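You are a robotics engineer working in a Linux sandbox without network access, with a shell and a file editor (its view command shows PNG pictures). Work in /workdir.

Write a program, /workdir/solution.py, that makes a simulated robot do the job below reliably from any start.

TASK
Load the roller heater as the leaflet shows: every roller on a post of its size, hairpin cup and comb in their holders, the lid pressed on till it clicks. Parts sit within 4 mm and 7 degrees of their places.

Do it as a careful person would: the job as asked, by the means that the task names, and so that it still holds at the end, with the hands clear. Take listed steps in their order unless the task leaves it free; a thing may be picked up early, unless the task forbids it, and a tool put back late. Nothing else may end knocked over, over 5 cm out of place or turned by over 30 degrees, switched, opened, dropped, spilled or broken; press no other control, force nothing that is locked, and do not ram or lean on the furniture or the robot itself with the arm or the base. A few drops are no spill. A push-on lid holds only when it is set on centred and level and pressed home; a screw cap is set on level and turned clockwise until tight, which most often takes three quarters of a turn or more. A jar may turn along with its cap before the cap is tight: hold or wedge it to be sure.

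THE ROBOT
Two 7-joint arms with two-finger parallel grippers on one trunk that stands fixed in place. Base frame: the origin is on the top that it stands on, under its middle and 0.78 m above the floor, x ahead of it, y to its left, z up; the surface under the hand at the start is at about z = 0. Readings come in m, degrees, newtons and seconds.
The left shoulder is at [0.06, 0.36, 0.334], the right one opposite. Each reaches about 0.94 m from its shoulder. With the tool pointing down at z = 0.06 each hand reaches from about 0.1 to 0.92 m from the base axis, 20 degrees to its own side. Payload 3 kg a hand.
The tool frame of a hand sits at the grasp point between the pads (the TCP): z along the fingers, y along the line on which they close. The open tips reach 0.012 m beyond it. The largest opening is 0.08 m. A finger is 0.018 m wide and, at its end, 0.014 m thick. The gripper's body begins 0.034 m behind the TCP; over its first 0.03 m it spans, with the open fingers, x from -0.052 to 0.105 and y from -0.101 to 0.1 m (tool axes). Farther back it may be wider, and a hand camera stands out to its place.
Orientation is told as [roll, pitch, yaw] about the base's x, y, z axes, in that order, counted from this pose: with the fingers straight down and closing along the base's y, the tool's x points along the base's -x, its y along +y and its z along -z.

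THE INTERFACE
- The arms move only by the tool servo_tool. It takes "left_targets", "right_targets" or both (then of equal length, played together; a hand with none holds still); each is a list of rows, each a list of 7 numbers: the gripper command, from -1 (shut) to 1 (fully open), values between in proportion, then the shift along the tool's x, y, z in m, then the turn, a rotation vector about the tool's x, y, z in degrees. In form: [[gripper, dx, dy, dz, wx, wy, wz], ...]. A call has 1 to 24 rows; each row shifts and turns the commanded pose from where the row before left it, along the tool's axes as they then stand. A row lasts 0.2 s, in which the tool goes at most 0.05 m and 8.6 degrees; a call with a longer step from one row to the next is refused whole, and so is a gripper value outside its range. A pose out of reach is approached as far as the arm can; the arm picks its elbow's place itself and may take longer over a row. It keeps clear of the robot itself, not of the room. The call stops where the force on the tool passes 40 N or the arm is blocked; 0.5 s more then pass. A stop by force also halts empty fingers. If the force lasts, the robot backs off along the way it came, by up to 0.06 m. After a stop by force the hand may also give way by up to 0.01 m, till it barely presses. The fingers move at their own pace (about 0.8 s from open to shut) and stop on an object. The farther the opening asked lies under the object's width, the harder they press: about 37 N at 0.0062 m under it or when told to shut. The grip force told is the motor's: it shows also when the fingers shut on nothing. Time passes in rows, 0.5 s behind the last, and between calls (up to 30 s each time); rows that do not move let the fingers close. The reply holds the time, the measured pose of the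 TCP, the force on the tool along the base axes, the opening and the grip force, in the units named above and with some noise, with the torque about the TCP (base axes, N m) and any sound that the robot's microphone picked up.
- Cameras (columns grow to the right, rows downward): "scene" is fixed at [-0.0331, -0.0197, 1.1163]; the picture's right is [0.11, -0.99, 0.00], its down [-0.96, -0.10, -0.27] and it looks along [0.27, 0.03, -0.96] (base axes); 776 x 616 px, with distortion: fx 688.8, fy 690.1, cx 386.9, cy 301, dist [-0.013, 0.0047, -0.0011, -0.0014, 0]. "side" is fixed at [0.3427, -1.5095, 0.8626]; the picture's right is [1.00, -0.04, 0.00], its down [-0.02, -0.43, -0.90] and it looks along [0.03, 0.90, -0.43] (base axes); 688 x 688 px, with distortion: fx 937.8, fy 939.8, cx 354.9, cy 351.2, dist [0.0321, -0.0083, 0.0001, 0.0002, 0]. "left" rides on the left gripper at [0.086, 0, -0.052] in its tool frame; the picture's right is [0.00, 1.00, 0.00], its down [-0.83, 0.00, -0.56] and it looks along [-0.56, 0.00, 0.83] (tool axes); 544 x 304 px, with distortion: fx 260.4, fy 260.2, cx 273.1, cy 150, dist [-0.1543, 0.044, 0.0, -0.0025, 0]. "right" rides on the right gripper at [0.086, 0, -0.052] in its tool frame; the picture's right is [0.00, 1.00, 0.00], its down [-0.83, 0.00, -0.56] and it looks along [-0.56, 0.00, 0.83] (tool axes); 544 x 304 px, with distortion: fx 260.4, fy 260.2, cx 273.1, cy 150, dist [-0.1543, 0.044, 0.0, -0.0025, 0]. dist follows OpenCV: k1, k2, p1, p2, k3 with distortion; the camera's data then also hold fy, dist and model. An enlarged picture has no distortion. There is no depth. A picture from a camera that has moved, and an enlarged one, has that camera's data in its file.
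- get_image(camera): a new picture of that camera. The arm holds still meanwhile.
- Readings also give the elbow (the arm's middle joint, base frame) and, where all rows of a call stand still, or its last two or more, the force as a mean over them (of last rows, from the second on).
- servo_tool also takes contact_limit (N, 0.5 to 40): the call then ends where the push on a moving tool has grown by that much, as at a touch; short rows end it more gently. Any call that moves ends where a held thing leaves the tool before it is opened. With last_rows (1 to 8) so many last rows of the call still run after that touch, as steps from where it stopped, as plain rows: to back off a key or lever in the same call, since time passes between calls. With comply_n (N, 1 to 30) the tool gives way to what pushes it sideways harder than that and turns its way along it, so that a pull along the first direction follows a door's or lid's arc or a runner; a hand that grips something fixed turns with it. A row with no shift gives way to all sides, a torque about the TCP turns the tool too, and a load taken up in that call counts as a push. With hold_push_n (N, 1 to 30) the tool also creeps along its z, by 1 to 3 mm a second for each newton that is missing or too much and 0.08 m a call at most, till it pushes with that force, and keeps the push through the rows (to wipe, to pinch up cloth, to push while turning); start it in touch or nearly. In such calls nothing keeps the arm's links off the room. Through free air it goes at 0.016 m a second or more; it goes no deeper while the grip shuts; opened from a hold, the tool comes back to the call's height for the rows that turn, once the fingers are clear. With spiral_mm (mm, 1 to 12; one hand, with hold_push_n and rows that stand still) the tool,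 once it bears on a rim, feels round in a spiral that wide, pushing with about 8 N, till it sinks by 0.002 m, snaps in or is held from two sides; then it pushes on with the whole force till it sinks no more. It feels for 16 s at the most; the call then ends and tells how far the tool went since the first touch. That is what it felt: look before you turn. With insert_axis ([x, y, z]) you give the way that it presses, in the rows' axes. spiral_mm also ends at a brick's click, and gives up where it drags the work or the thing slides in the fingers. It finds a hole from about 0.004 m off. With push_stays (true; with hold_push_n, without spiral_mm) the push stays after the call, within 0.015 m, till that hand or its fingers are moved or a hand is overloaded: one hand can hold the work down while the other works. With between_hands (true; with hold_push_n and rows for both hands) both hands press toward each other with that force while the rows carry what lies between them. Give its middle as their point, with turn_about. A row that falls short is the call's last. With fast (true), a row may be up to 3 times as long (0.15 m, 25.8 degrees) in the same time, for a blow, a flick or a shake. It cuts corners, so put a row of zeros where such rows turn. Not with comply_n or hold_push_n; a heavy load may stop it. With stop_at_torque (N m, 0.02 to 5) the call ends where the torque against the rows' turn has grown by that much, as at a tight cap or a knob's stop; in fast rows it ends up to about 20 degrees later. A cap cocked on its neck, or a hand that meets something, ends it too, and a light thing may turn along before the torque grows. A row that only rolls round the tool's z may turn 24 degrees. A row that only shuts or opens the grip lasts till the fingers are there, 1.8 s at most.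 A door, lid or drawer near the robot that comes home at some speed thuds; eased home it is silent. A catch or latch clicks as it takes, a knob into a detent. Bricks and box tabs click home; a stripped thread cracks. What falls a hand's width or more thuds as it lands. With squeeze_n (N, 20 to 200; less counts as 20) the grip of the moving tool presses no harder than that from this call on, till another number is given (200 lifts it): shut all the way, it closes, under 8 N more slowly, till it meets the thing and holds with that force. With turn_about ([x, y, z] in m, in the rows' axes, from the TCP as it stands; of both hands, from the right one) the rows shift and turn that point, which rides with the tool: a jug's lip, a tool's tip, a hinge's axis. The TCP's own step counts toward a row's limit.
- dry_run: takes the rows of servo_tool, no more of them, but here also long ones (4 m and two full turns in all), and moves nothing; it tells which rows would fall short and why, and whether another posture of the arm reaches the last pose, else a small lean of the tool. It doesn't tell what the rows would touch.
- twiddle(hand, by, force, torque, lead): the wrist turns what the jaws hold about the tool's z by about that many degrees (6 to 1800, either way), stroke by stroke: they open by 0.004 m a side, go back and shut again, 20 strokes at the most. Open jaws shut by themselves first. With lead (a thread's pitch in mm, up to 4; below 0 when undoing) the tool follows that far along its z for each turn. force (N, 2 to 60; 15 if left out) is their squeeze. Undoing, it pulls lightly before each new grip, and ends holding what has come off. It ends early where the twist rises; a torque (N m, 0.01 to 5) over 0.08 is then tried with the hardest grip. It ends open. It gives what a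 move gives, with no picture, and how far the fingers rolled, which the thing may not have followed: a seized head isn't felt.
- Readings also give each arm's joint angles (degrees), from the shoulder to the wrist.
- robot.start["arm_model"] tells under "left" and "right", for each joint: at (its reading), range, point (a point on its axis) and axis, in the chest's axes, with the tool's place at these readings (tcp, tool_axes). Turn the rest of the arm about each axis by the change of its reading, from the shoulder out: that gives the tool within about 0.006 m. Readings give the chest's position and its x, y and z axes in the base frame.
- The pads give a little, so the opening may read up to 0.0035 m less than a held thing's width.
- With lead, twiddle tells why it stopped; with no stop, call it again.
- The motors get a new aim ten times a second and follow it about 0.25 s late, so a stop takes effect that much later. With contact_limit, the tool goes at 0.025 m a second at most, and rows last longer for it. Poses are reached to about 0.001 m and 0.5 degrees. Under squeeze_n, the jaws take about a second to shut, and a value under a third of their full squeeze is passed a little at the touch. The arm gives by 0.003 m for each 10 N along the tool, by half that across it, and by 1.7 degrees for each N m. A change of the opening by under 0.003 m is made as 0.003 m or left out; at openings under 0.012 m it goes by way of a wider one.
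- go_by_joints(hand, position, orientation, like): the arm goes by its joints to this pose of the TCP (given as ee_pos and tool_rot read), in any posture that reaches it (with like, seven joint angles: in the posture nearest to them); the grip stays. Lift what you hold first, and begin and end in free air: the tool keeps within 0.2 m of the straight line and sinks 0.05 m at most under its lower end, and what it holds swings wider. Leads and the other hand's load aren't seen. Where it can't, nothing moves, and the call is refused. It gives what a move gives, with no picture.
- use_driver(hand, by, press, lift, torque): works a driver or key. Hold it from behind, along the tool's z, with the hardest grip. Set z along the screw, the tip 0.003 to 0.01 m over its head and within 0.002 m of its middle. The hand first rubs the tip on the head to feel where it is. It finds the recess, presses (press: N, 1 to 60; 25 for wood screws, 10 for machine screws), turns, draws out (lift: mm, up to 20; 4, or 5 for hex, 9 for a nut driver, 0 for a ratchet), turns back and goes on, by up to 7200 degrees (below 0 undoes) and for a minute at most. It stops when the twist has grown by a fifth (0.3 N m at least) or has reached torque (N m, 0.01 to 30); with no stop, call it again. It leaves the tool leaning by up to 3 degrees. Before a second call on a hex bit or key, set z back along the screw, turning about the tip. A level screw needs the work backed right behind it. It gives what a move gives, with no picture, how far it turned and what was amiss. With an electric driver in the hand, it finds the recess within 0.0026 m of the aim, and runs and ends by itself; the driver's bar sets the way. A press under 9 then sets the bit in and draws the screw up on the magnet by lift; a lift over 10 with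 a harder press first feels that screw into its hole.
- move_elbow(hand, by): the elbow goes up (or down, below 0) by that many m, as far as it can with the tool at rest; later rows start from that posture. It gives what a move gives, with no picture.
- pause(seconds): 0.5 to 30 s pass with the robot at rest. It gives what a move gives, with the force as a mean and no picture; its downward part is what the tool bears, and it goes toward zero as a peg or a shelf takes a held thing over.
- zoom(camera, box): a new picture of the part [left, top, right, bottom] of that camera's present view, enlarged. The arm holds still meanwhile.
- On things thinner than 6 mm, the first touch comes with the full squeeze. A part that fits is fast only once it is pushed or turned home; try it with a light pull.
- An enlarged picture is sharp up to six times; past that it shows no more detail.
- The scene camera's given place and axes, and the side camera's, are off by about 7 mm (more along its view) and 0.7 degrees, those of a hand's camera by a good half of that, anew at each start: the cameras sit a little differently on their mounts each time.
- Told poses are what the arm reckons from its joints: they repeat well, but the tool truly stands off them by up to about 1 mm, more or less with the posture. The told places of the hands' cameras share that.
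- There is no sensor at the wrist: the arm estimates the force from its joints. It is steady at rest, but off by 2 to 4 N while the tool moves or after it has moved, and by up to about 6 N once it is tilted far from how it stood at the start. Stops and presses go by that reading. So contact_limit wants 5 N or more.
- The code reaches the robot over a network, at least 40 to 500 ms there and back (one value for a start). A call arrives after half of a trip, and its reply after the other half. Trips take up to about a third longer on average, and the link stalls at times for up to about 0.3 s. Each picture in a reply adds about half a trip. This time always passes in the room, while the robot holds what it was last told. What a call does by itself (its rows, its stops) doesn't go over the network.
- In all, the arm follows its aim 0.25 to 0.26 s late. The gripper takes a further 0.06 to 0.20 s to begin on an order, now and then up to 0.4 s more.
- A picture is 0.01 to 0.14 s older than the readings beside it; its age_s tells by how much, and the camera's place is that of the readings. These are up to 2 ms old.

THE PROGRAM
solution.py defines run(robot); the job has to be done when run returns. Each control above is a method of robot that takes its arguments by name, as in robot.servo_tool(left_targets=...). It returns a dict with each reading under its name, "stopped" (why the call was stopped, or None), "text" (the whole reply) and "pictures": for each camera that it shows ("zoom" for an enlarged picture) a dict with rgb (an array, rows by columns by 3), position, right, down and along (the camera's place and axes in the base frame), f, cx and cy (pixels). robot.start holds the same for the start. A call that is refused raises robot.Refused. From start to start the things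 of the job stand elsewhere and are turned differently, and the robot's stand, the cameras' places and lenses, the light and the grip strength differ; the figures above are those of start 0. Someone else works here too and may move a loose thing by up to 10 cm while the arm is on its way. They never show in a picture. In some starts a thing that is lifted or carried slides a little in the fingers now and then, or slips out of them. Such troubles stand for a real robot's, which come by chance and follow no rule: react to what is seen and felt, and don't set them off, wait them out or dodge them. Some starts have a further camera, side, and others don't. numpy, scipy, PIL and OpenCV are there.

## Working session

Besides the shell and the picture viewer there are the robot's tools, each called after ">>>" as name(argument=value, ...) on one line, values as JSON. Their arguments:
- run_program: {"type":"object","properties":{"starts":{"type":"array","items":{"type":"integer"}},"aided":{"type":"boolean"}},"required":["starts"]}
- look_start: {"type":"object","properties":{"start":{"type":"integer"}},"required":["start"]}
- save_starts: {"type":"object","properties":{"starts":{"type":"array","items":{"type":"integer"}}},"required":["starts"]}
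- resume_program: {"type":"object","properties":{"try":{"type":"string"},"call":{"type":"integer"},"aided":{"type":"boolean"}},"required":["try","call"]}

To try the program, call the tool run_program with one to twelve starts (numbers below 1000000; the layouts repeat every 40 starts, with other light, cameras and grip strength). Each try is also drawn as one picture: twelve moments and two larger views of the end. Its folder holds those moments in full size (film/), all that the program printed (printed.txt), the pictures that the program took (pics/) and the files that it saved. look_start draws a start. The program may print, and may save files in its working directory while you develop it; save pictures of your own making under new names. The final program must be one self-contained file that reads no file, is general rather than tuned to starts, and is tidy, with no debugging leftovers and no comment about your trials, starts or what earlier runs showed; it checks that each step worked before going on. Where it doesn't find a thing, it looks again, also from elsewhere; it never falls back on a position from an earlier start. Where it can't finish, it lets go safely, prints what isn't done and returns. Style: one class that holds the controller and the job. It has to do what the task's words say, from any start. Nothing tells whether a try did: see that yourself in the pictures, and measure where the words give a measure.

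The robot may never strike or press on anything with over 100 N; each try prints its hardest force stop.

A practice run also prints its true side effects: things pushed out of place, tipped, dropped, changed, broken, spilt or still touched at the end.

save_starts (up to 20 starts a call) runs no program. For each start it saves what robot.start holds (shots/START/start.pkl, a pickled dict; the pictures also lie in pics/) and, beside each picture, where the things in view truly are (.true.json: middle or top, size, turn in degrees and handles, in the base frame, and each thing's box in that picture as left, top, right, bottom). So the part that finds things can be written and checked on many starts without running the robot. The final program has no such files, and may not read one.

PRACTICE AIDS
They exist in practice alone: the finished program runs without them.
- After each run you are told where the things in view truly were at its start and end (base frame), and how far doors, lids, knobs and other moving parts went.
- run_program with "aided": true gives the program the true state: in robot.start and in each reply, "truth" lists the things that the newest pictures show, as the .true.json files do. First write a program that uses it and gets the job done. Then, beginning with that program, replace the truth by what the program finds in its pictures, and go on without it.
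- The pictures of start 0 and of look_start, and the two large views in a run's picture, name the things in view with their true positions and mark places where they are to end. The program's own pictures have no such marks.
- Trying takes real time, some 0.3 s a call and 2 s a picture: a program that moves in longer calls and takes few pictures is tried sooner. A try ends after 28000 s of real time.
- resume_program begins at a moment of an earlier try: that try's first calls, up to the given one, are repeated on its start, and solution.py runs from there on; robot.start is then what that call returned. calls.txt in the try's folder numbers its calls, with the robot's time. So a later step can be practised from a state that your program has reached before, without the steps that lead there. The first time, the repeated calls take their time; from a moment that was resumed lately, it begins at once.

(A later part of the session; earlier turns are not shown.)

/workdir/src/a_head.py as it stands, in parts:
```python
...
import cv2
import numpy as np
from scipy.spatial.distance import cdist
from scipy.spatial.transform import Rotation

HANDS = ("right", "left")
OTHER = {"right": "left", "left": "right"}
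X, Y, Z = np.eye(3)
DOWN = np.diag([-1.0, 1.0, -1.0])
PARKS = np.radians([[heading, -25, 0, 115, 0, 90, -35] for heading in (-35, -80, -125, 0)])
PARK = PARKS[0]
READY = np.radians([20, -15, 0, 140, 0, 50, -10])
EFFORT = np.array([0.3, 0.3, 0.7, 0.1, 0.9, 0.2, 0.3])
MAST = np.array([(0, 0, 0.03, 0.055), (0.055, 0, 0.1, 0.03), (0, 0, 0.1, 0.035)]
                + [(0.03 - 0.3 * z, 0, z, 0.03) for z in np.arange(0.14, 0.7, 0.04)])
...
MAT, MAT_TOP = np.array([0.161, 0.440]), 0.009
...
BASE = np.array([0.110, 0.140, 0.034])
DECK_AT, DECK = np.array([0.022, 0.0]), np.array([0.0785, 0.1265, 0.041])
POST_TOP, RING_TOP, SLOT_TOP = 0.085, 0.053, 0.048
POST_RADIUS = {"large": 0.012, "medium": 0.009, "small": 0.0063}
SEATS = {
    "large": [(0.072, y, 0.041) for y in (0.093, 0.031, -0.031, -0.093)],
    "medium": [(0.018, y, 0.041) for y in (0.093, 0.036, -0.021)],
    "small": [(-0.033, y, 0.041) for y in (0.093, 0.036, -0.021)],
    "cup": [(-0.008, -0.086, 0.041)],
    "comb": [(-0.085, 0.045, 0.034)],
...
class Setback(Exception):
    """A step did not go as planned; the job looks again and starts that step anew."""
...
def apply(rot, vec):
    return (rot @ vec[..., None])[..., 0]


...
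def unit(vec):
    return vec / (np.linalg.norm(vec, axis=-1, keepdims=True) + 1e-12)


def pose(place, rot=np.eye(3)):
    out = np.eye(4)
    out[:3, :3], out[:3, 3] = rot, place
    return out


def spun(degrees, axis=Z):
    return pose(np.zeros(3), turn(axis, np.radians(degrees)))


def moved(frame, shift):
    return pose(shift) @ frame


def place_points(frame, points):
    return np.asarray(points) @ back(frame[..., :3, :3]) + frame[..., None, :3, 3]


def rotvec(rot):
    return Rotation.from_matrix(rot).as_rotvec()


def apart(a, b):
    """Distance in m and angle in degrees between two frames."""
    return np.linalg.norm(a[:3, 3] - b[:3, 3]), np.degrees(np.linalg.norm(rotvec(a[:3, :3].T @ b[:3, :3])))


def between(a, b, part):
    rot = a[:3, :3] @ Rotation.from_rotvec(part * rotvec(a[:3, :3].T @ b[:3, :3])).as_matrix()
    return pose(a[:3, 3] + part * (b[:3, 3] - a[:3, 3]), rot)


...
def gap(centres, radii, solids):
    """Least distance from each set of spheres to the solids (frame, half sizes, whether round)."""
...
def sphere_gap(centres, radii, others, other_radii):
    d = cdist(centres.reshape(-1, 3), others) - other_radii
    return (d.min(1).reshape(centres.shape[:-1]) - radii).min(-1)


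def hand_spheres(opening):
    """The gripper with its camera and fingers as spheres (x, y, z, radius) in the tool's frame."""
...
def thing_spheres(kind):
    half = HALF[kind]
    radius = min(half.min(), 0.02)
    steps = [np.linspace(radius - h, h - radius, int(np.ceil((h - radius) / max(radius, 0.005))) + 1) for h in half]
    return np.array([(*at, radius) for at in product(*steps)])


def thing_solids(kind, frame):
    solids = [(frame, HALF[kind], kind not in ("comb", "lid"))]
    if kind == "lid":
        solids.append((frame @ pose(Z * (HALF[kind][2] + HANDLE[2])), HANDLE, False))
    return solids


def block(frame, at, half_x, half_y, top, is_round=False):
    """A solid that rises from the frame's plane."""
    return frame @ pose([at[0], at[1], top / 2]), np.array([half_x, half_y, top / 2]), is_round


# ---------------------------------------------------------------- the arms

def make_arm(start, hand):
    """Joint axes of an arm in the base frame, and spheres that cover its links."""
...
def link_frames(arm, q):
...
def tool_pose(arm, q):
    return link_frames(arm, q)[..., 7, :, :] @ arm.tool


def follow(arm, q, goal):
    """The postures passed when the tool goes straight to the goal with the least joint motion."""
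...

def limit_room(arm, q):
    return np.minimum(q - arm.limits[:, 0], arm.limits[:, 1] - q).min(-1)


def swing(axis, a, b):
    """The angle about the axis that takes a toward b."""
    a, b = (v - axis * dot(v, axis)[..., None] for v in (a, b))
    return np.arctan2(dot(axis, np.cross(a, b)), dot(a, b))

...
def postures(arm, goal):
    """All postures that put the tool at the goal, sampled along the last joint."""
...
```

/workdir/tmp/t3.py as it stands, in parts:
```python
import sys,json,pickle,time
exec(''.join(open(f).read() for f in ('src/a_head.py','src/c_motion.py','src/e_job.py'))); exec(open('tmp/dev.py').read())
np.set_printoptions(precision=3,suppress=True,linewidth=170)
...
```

```bash
cd /workdir && cp -r src src_old && python - <<'E'
import re
s=open('src/a_head.py').read()
s=s.replace('''from scipy.spatial.distance import cdist
''','''from scipy.sparse.csgraph import dijkstra
from scipy.spatial.distance import cdist
''')
s=s.replace('''DOWN = np.diag([-1.0, 1.0, -1.0])
''','''DOWN = np.diag([-1.0, 1.0, -1.0, 1.0])
''')
s=s.replace('''def limit_room(arm, q):
    return np.minimum(q - arm.limits[:, 0], arm.limits[:, 1] - q).min(-1)
''','''def limit_room(arm, q):
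    return np.minimum(q - arm.limits[:, 0], arm.limits[:, 1] - q).min(-1)


def effort(arm, q):
    """How awkward postures are."""
    return np.abs(q - READY) @ EFFORT + 4 * np.maximum(0, 0.25 - limit_room(arm, q))
''')
s=s.replace('''def block(frame, at,''','''def settled(kind, grip):
    """A thing's frame in the tool's once the jaws have squared and centred it."""
    flat = kind in ("comb", "lid")
    axis = grip[:3, 0] if flat else grip[:3, 2]
    wanted = np.sign(axis[1]) * Y if flat or abs(axis[1]) > 0.7 else unit(axis * [1, 0, 1])
    return pose(grip[:3, 3] * [1, 0, 1], Rotation.align_vectors([wanted], [axis])[0].as_matrix() @ grip[:3, :3])


def block(frame, at,''')
s=s.replace('''import numpy as np
from scipy.sparse''','''import numpy as np
from numpy.linalg import inv, norm
from scipy.sparse''').replace('np.linalg.norm','norm')
open('src/a_head.py','w').write(s)
E
cat > src/c_motion.py <<'E'
class RollerLoader:
    """Finds the heater and its parts, plans clear arm motions and loads the parts one by one."""

    def __init__(self, robot):
        self.robot = robot
        self.state = dict(robot.start)
        self.arms = {hand: make_arm(robot.start, hand) for hand in HANDS}
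        self.feet = [block(np.eye(4), arm.points[0], 0.077, 0.077, 0.12, True) for arm in self.arms.values()]
        self.feet.append(block(np.eye(4), (0, 0), 0.055, 0.055, 0.12, True))
        self.opening = {hand: 0.08 for hand in HANDS}
        self.aim = {hand: self.tool(hand) for hand in HANDS}
        self.load = {hand: None for hand in HANDS}
        self.mounts = {camera: np.eye(4) for camera in ("scene", *HANDS)}
        self.heater = None
        self.mat = None
        self.things = []
        self.random = np.random.default_rng(0)

    # ------------------------------------------------------------ readings and plain moves

    def joints(self, hand):
        return np.radians(self.state[hand + "_joint angles"])

    def tool(self, hand):
        rot = Rotation.from_euler("xyz", self.state[hand + "_tool_rot"], degrees=True).as_matrix()
        return pose(self.state[hand + "_ee_pos"], rot) @ DOWN

    def width(self, hand):
        return self.state[hand + "_gripper_width"]

    def call(self, control, **arguments):
        try:
            reply = getattr(self.robot, control)(**arguments)
        except self.robot.Refused as refusal:
            raise Setback(f"{control} was refused: {refusal}") from None
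        self.state.update(reply)
        return reply

    def rows(self, hand, goal, step):
        """Rows that take the tool straight to the goal."""
        grip = float(np.clip(self.opening[hand] / 0.04 - 1, -1, 1))
        distance, angle = apart(self.aim[hand], goal)
        aims = [between(self.aim[hand], goal, part) for part in np.linspace(0, 1, int(max(distance / step, angle / 6)) + 2)]
        changes = [inv(a) @ b for a, b in zip(aims, aims[1:])]
        return [[grip, *change[:3, 3].tolist(), *np.degrees(rotvec(change[:3, :3])).tolist()] for change in changes]

    def servo(self, hand, goal, step=0.025, **options):
        """Moves the tool straight to the goal; tells why it stopped, or None."""
        rows, stopped = self.rows(hand, goal, step), None
        while rows and not stopped:
            stopped = self.call("servo_tool", **{hand + "_targets": rows[:24]}, **options)["stopped"]
            rows = rows[24:]
        arrived = not stopped and apart(self.tool(hand), goal)[0] < 0.004
        self.aim[hand] = goal if arrived else self.tool(hand)
        return stopped

    def move(self, hand, goal, step=0.025, **options):
        """A straight move that has to arrive."""
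        stopped = self.servo(hand, goal, step, **options)
        distance, angle = apart(self.tool(hand), goal)
        if stopped or distance > 0.004 or angle > 2.5:
            raise Setback(f"the {hand} hand ended {distance * 1000:.0f} mm from its goal ({stopped})")

    def grip(self, hand, opening, **options):
        if abs(opening - self.opening[hand]) > 1e-4:
            self.opening[hand] = opening
            self.servo(hand, self.aim[hand], **options)

    def reachable(self, hand, goal):
        return "fall short" not in self.call("dry_run", **{hand + "_targets": self.rows(hand, goal, 0.04)})["text"]

    # ------------------------------------------------------------ clearance

    def solids(self, without=(), surround=True):
        """Everything that stands in the room, but for the given things and what the hands hold."""
        without = [*without, *(load.thing for load in self.load.values() if load)]
        solids = heater_solids(self.heater)
        for thing in self.things:
            if not any(thing is other for other in without):
                solids += thing_solids(thing.kind, thing.frame)
        # The table and the mat are sunk a little, so that fingers may come close to them.
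        solids += [(pose([0, 0, -1.008]), np.array([3.0, 3.0, 1.0]), False),
                   (self.mat @ pose([0, 0, -0.058]), np.array([MAT[0], MAT[1], 0.05]), False)]
        if surround:
            # The leaflet leans back behind the mat; the iron and an open case stand beside it.
            sheet = self.mat @ pose([0.185, 0, -MAT_TOP]) @ spun(15, Y) @ pose([0.05, 0, 0.13])
            solids += [(sheet, np.array([0.05, 0.5, 0.145]), False), block(self.mat, (0.11, -0.6), 0.15, 0.135, 0.08),
                       block(self.mat, (0.13, -0.6), 0.13, 0.1, 0.155), block(self.mat, (0.1, -0.8), 0.25, 0.18, 0.2),
                       block(self.mat, (0.3, -0.9), 0.1, 0.28, 0.46), block(self.mat, (0.65, 0), 0.2, 2.0, 1.5)]
        return solids

    def body(self, hand, q, opening, load=None):
        """Spheres over the arm, the hand and its load: centres, radii and the links they ride on."""
        arm = self.arms[hand]
        frames = link_frames(arm, q)
        balls = hand_spheres(opening)
        riders = np.full(len(balls), 7)
        if load:
            extra = thing_spheres(load.thing.kind)
            balls = np.vstack([balls, np.column_stack([place_points(load.grip, extra[:, :3]), extra[:, 3]])])
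            riders = np.r_[riders, np.full(len(extra), 8)]
        links = frames[..., arm.link, :, :]
        centres = np.concatenate([apply(links[..., :3, :3], arm.centres) + links[..., :3, 3],
                                  place_points(frames[..., 7, :, :] @ arm.tool, balls[:, :3])], -2)
        return centres, np.r_[arm.radii, balls[:, 3]], np.r_[arm.link, riders]

    def guarded(self, centres, radii):
        """Below zero where the robot would refuse to bring a hand so near to its own feet."""
        return np.where(gap(centres, radii, self.feet) > 0.031, 1.0, -1.0)

    def clearance(self, hand, q, solids, load=None, opening=None, mates=None, bare=False):
        """For each posture of the other arm and each of this one, the least gap to the room and to the robot.

        With bare, the hand's own gap to the room is left to the caller."""
        other = OTHER[hand]
        centres, radii, link = self.body(hand, q, self.opening[hand] if opening is None else opening, load)
        outer, end, upper = link >= 3, link >= 6, (link == 1) | (link == 2)
        exposed = outer & (link < 7) if bare else outer
        own = norm(centres[:, end, None] - centres[:, None, upper], axis=-1) - radii[end, None] - radii[upper]
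        least = np.min([gap(centres[:, exposed], radii[exposed], solids), own.min((1, 2)) - 0.01,
                        self.guarded(centres[:, link == 7], radii[link == 7]),
                        sphere_gap(centres[:, outer], radii[outer], MAST[:, :3], MAST[:, 3] + 0.01),
                        sphere_gap(centres[:, end], radii[end], centres[0, link == 0], radii[link == 0] + 0.005)], 0)
        gaps = []
        for mate in [self.joints(other)] if mates is None else mates:
            others, sizes, links = self.body(other, mate, 0.04)
            sizes = sizes + np.select([links == 0, links < 7], [0.01, 0.025], -0.005)
            gaps.append(np.minimum(least, sphere_gap(centres[:, outer], radii[outer], others, sizes)))
        return np.array(gaps)

    def hand_gap(self, tools, opening, solids):
        balls = hand_spheres(opening)
        centres, radii = place_points(tools, balls[:, :3]), balls[:, 3]
        return np.min([gap(centres, radii, solids), sphere_gap(centres, radii, MAST[:, :3], MAST[:, 3]),
                       self.guarded(centres, radii)], 0)

    def approach(self, hand, goal, above, solids, mates=PARKS):
        """The best posture from which the tool goes straight from above to the goal, with one for the other arm."""
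        arm = self.arms[hand]
        q = postures(arm, goal)
        if not len(q):
            return None
        q = q[np.argsort(effort(arm, q))[:40]]
        strain, room = effort(arm, q), self.clearance(hand, q, solids, None, 0.04, mates, True).max(0)
        cost, best = strain + 50 * np.maximum(0, 0.03 - room), None
        for i in [i for i in np.argsort(cost) if room[i] > 0][:9:2]:
            if best and best.cost < cost[i] + 0.3:
                break
            path = follow(arm, q[i], above)
            if path is None:
                continue
            rooms = self.clearance(hand, path, solids, None, 0.04, mates, True).min(1)
            costs = strain[i] + 50 * np.maximum(0, 0.03 - rooms) + 0.3 * (np.arange(len(mates)) > 0) + 99 * (rooms <= 0)
            k = costs.argmin()
            if rooms[k] > 0 and (not best or costs[k] < best.cost):
                best = SimpleNamespace(hand=hand, goal=goal, above=above, q=path[-1], low=q[i], mate=mates[k],
                                       cost=costs[k], room=rooms[k])
        return best

    # ------------------------------------------------------------ moves through free air

    def route(self, hand, goal, refused):
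        """Postures by which the arm gets to the goal posture without touching anything."""
        arm, load, solids = self.arms[hand], self.load[hand], self.solids()
        ends = np.array([self.joints(hand), goal])
        slack = self.clearance(hand, ends, solids, load)[0] - 0.002
        level = load and load.thing.kind in ("cup", "lid")

        def clear(q):
            need = np.minimum(0.02, (slack + 0.04 * cdist(q, ends)).min(1))
            free = (self.clearance(hand, q, solids, load)[0] >= need) & (limit_room(arm, q) > 0.02)
            return free & ((tool_pose(arm, q) @ load.grip)[:, 2, 2] > np.cos(np.radians(20))) if level else free

        def passable(a, b):
            leg = np.linspace(a, b, int(np.abs(b - a).max() / 0.04) + 2)
            return clear(leg).all() and not any(cdist(leg, spots).min(0).max() < 0.1 for spots in refused)

        if passable(*ends):
            return [goal]
        stops = [READY]
        for q, shift in product([*ends, ends.mean(0)], (0.04, 0.08, 0.14)):
            tool = tool_pose(arm, q)
            paths = (follow(arm, q, aim) for aim in (moved(tool, shift * Z), tool @ pose(-shift * Z)))
            stops += [path[-1] for path in paths if path is not None]
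        mixes = self.random.dirichlet(np.full(len(stops), 0.15), 150) @ np.array(stops)
        stops = np.vstack([stops, mixes + self.random.normal(0, 1, (150, 7)) * np.linspace(0, 0.5, 150)[:, None]])
        stops = np.vstack([ends, stops[clear(stops)]])
        lengths, checked = cdist(stops, stops) + 0.4, set()
        for _ in range(600):
            before = dijkstra(lengths, indices=1, return_predecessors=True)[1]
            path = [0]
            while before[path[-1]] >= 0:
                path.append(before[path[-1]])
            if len(path) == 1:
                break
            for a, b in sorted(set(zip(path, path[1:])) - checked, key=min):
                if not passable(stops[a], stops[b]):
                    lengths[a, b] = lengths[b, a] = np.inf
                    break
                checked.add((a, b))
            else:
                return list(stops[path[1:]])
        raise Setback(f"no clear way for the {hand} arm")

    def travel(self, hand, goal):
        """Takes the arm to a posture, in legs short enough for the robot to go straight by its joints."""
        arm, refused = self.arms[hand], []
        stops = self.route(hand, goal, refused) if np.abs(goal - self.joints(hand)).max() > 0.03 else []
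        while stops:
            begin, end = self.joints(hand), stops[0]
            trace = tool_pose(arm, np.linspace(begin, end, 15))[:, :3, 3]
            bulge = norm(trace - np.linspace(trace[0], trace[-1], 15), axis=1).max()
            if bulge > 0.17 or trace[:, 2].min() < min(trace[0, 2], trace[-1, 2]) - 0.04:
                stops.insert(0, (begin + end) / 2)
                continue
            aim = tool_pose(arm, stops.pop(0))
            angles = Rotation.from_matrix((aim @ DOWN)[:3, :3]).as_euler("xyz", degrees=True)
            try:
                stopped = self.call("go_by_joints", hand=hand, position=aim[:3, 3].tolist(),
                                    orientation=angles.tolist(), like=np.degrees(end).tolist())["stopped"]
            except Setback:
                refused.append(np.linspace(begin, end, 4)[1:3])
                if len(refused) > 4:
                    raise
                stops = self.route(hand, goal, refused)
                continue
            arrived = not stopped and apart(self.tool(hand), aim)[0] < 0.01
            self.aim[hand] = aim if arrived else self.tool(hand)
            self.check_load(hand)
            if not arrived:
                raise Setback(f"the {hand} arm was stopped on its way ({stopped})")

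    def check_load(self, hand):
        load = self.load[hand]
        if load and self.width(hand) < load.width - max(0.0025, 0.3 * load.width):
            self.load[hand] = None
            raise Setback(f"the {load.thing.kind} part slipped out of the {hand} hand")

E
python - <<'E'
s=open('/workdir/src/a_head.py').read()
s=s.replace('''# ---------------------------------------------------------------- the arms
''','''def heater_solids(frame):
    solids = [block(frame, (0, 0), *BASE), block(frame, DECK_AT, *DECK),
              block(frame, SEATS["cup"][0], 0.028, 0.028, RING_TOP, True),
              block(frame, SEATS["comb"][0], 0.007, 0.064, SLOT_TOP)]
    return solids + [block(frame, seat, radius, radius, POST_TOP, True)
                     for kind, radius in POST_RADIUS.items() for seat in SEATS[kind]]


# ---------------------------------------------------------------- the arms
''')
open('/workdir/src/a_head.py','w').write(s)
E
python - <<'E'
import json,numpy as np
for s in range(40):
    T=json.load(open(f'/workdir/shots/{s}/pics/000_scene.true.json'))['things']
    h=[t for t in T if t['name']=='roller heater'][0]; c=[t for t in T if 'comb' in t['name']]; l=[t for t in T if 'lid' in t['name'] and 'heater' in t['name']]
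    print(s,h['centre'],h['yaw'],h['foot_top_z'],'lying',sum(t['tilt']>45 for t in T if 'hair roller' in t['name']),'n',sum(1 for t in T if 'hair roller' in t['name']),c and c[0]['centre'],c and c[0]['yaw'],l and l[0]['centre'],l and l[0]['yaw'])
E
```

```text
0 [0.343, 0.102, 0.052] -89.0 [0.009, 0.094] lying 2 n 10 [0.252, 0.38, 0.029] -89.0 [0.397, 0.405, 0.062] -89.0
1 [0.345, -0.01, 0.052] -90.0 [0.009, 0.094] lying 1 n 10 [0.26, 0.27, 0.029] -90.0 [0.405, 0.292, 0.062] -90.0
2 [0.345, 0.09, 0.052] -90.0 [0.009, 0.094] lying 1 n 10 [0.26, 0.37, 0.029] -90.0 [0.405, 0.392, 0.062] -90.0
3 [0.342, 0.095, 0.052] -90.0 [0.009, 0.094] lying 2 n 10 [0.257, 0.375, 0.029] -90.0 [0.402, 0.397, 0.062] -90.0
4 [0.283, 0.048, 0.052] -90.0 [0.009, 0.094] lying 0 n 10 [0.198, 0.328, 0.029] -90.0 [0.343, 0.35, 0.062] -90.0
5 [0.345, 0.14, 0.052] -90.0 [0.009, 0.094] lying 3 n 10 [0.26, 0.42, 0.029] -90.0 [0.405, 0.442, 0.062] -90.0
6 [0.345, 0.04, 0.052] -90.0 [0.009, 0.094] lying 2 n 10 [0.26, 0.32, 0.029] -90.0 [0.405, 0.342, 0.062] -90.0
7 [0.345, 0.09, 0.052] -90.0 [0.009, 0.094] lying 1 n 10 [0.26, 0.37, 0.029] -90.0 [0.405, 0.392, 0.062] -90.0
8 [0.352, 0.099, 0.052] -90.0 [0.009, 0.094] lying 1 n 10 [0.266, 0.379, 0.029] -90.0 [0.411, 0.401, 0.062] -90.0
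9 [0.345, 0.04, 0.052] -90.0 [0.009, 0.094] lying 2 n 10 [0.26, 0.32, 0.029] -90.0 [0.405, 0.342, 0.062] -90.0
10 [0.345, 0.09, 0.052] -90.0 [0.009, 0.094] lying 2 n 10 [0.26, 0.37, 0.029] -90.0 [0.405, 0.392, 0.062] -90.0
11 [0.345, 0.14, 0.052] -90.0 [0.009, 0.094] lying 2 n 10 [0.26, 0.42, 0.029] -90.0 [0.405, 0.442, 0.062] -90.0
12 [0.345, 0.09, 0.052] -90.0 [0.009, 0.094] lying 2 n 10 [0.26, 0.37, 0.029] -90.0 [0.405, 0.392, 0.062] -90.0
13 [0.341, 0.098, 0.052] -90.0 [0.009, 0.094] lying 2 n 10 [0.257, 0.379, 0.029] -90.0 [0.403, 0.4, 0.062] -90.0
14 [0.322, 0.05, 0.052] -93.0 [0.009, 0.094] lying 0 n 10 [0.252, 0.334, 0.029] -93.0 [0.398, 0.348, 0.062] -93.0
15 [0.348, -0.001, 0.052] -90.0 [0.009, 0.094] lying 0 n 10 [0.261, 0.279, 0.029] -90.0 [0.406, 0.302, 0.062] -90.0
16 [0.345, 0.09, 0.052] -90.0 [0.009, 0.094] lying 2 n 10 [0.26, 0.37, 0.029] -90.0 [0.405, 0.392, 0.062] -90.0
17 [0.345, 0.09, 0.052] -90.0 [0.009, 0.094] lying 0 n 10 [0.26, 0.37, 0.029] -90.0 [0.405, 0.392, 0.062] -90.0
18 [0.345, 0.09, 0.052] -90.0 [0.009, 0.094] lying 1 n 10 [0.26, 0.37, 0.029] -90.0 [0.405, 0.392, 0.062] -90.0
19 [0.345, 0.09, 0.052] -90.0 [0.009, 0.094] lying 2 n 10 [0.26, 0.37, 0.029] -90.0 [0.405, 0.392, 0.062] -90.0
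20 [0.345, 0.09, 0.052] -90.0 [0.009, 0.094] lying 0 n 10 [0.26, 0.37, 0.029] -90.0 [0.405, 0.392, 0.062] -90.0
21 [0.295, 0.04, 0.052] -90.0 [0.009, 0.094] lying 0 n 10 [0.21, 0.32, 0.029] -90.0 [0.355, 0.342, 0.062] -90.0
22 [0.295, 0.04, 0.052] -90.0 [0.009, 0.094] lying 2 n 10 [0.21, 0.32, 0.029] -90.0 [0.355, 0.342, 0.062] -90.0
23 [0.291, 0.0, 0.052] -89.0 [0.009, 0.094] lying 0 n 10 [0.202, 0.279, 0.029] -89.0 [0.346, 0.303, 0.062] -89.0
24 [0.345, -0.01, 0.052] -90.0 [0.009, 0.094] lying 2 n 10 [0.26, 0.27, 0.029] -90.0 [0.405, 0.292, 0.062] -90.0
25 [0.345, 0.09, 0.052] -90.0 [0.009, 0.094] lying 0 n 10 [0.26, 0.37, 0.029] -90.0 [0.405, 0.392, 0.062] -90.0
26 [0.345, -0.01, 0.052] -90.0 [0.009, 0.094] lying 1 n 10 [0.26, 0.27, 0.029] -90.0 [0.405, 0.292, 0.062] -90.0
27 [0.345, -0.01, 0.052] -90.0 [0.009, 0.094] lying 2 n 10 [0.26, 0.27, 0.029] -90.0 [0.405, 0.292, 0.062] -90.0
28 [0.345, 0.14, 0.052] -90.0 [0.009, 0.094] lying 2 n 10 [0.26, 0.42, 0.029] -90.0 [0.405, 0.442, 0.062] -90.0
29 [0.345, 0.09, 0.052] -90.0 [0.009, 0.094] lying 0 n 10 [0.26, 0.37, 0.029] -90.0 [0.405, 0.392, 0.062] -90.0
30 [0.345, -0.01, 0.052] -90.0 [0.009, 0.094] lying 2 n 10 [0.26, 0.27, 0.029] -90.0 [0.405, 0.292, 0.062] -90.0
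31 [0.353, 0.097, 0.052] -90.0 [0.009, 0.094] lying 1 n 10 [0.268, 0.377, 0.029] -90.0 [0.413, 0.399, 0.062] -90.0
32 [0.345, 0.09, 0.052] -90.0 [0.009, 0.094] lying 3 n 10 [0.26, 0.37, 0.029] -90.0 [0.405, 0.392, 0.062] -90.0
33 [0.345, 0.09, 0.052] -90.0 [0.009, 0.094] lying 2 n 10 [0.26, 0.37, 0.029] -90.0 [0.405, 0.392, 0.062] -90.0
34 [0.348, 0.095, 0.052] -90.0 [0.009, 0.094] lying 3 n 10 [0.263, 0.375, 0.029] -90.0 [0.408, 0.397, 0.062] -90.0
35 [0.345, -0.01, 0.052] -90.0 [0.009, 0.094] lying 1 n 10 [0.26, 0.27, 0.029] -90.0 [0.405, 0.292, 0.062] -90.0
36 [0.331, 0.001, 0.052] -92.0 [0.009, 0.094] lying 0 n 10 [0.256, 0.284, 0.029] -92.0 [0.402, 0.301, 0.062] -92.0
37 [0.345, 0.09, 0.052] -90.0 [0.009, 0.094] lying 3 n 10 [0.26, 0.37, 0.029] -90.0 [0.405, 0.392, 0.062] -90.0
38 [0.345, -0.01, 0.052] -90.0 [0.009, 0.094] lying 2 n 10 [0.26, 0.27, 0.029] -90.0 [0.405, 0.292, 0.062] -90.0
39 [0.345, 0.09, 0.052] -90.0 [0.009, 0.094] lying 0 n 10 [0.26, 0.37, 0.029] -90.0 [0.405, 0.392, 0.062] -90.0
```

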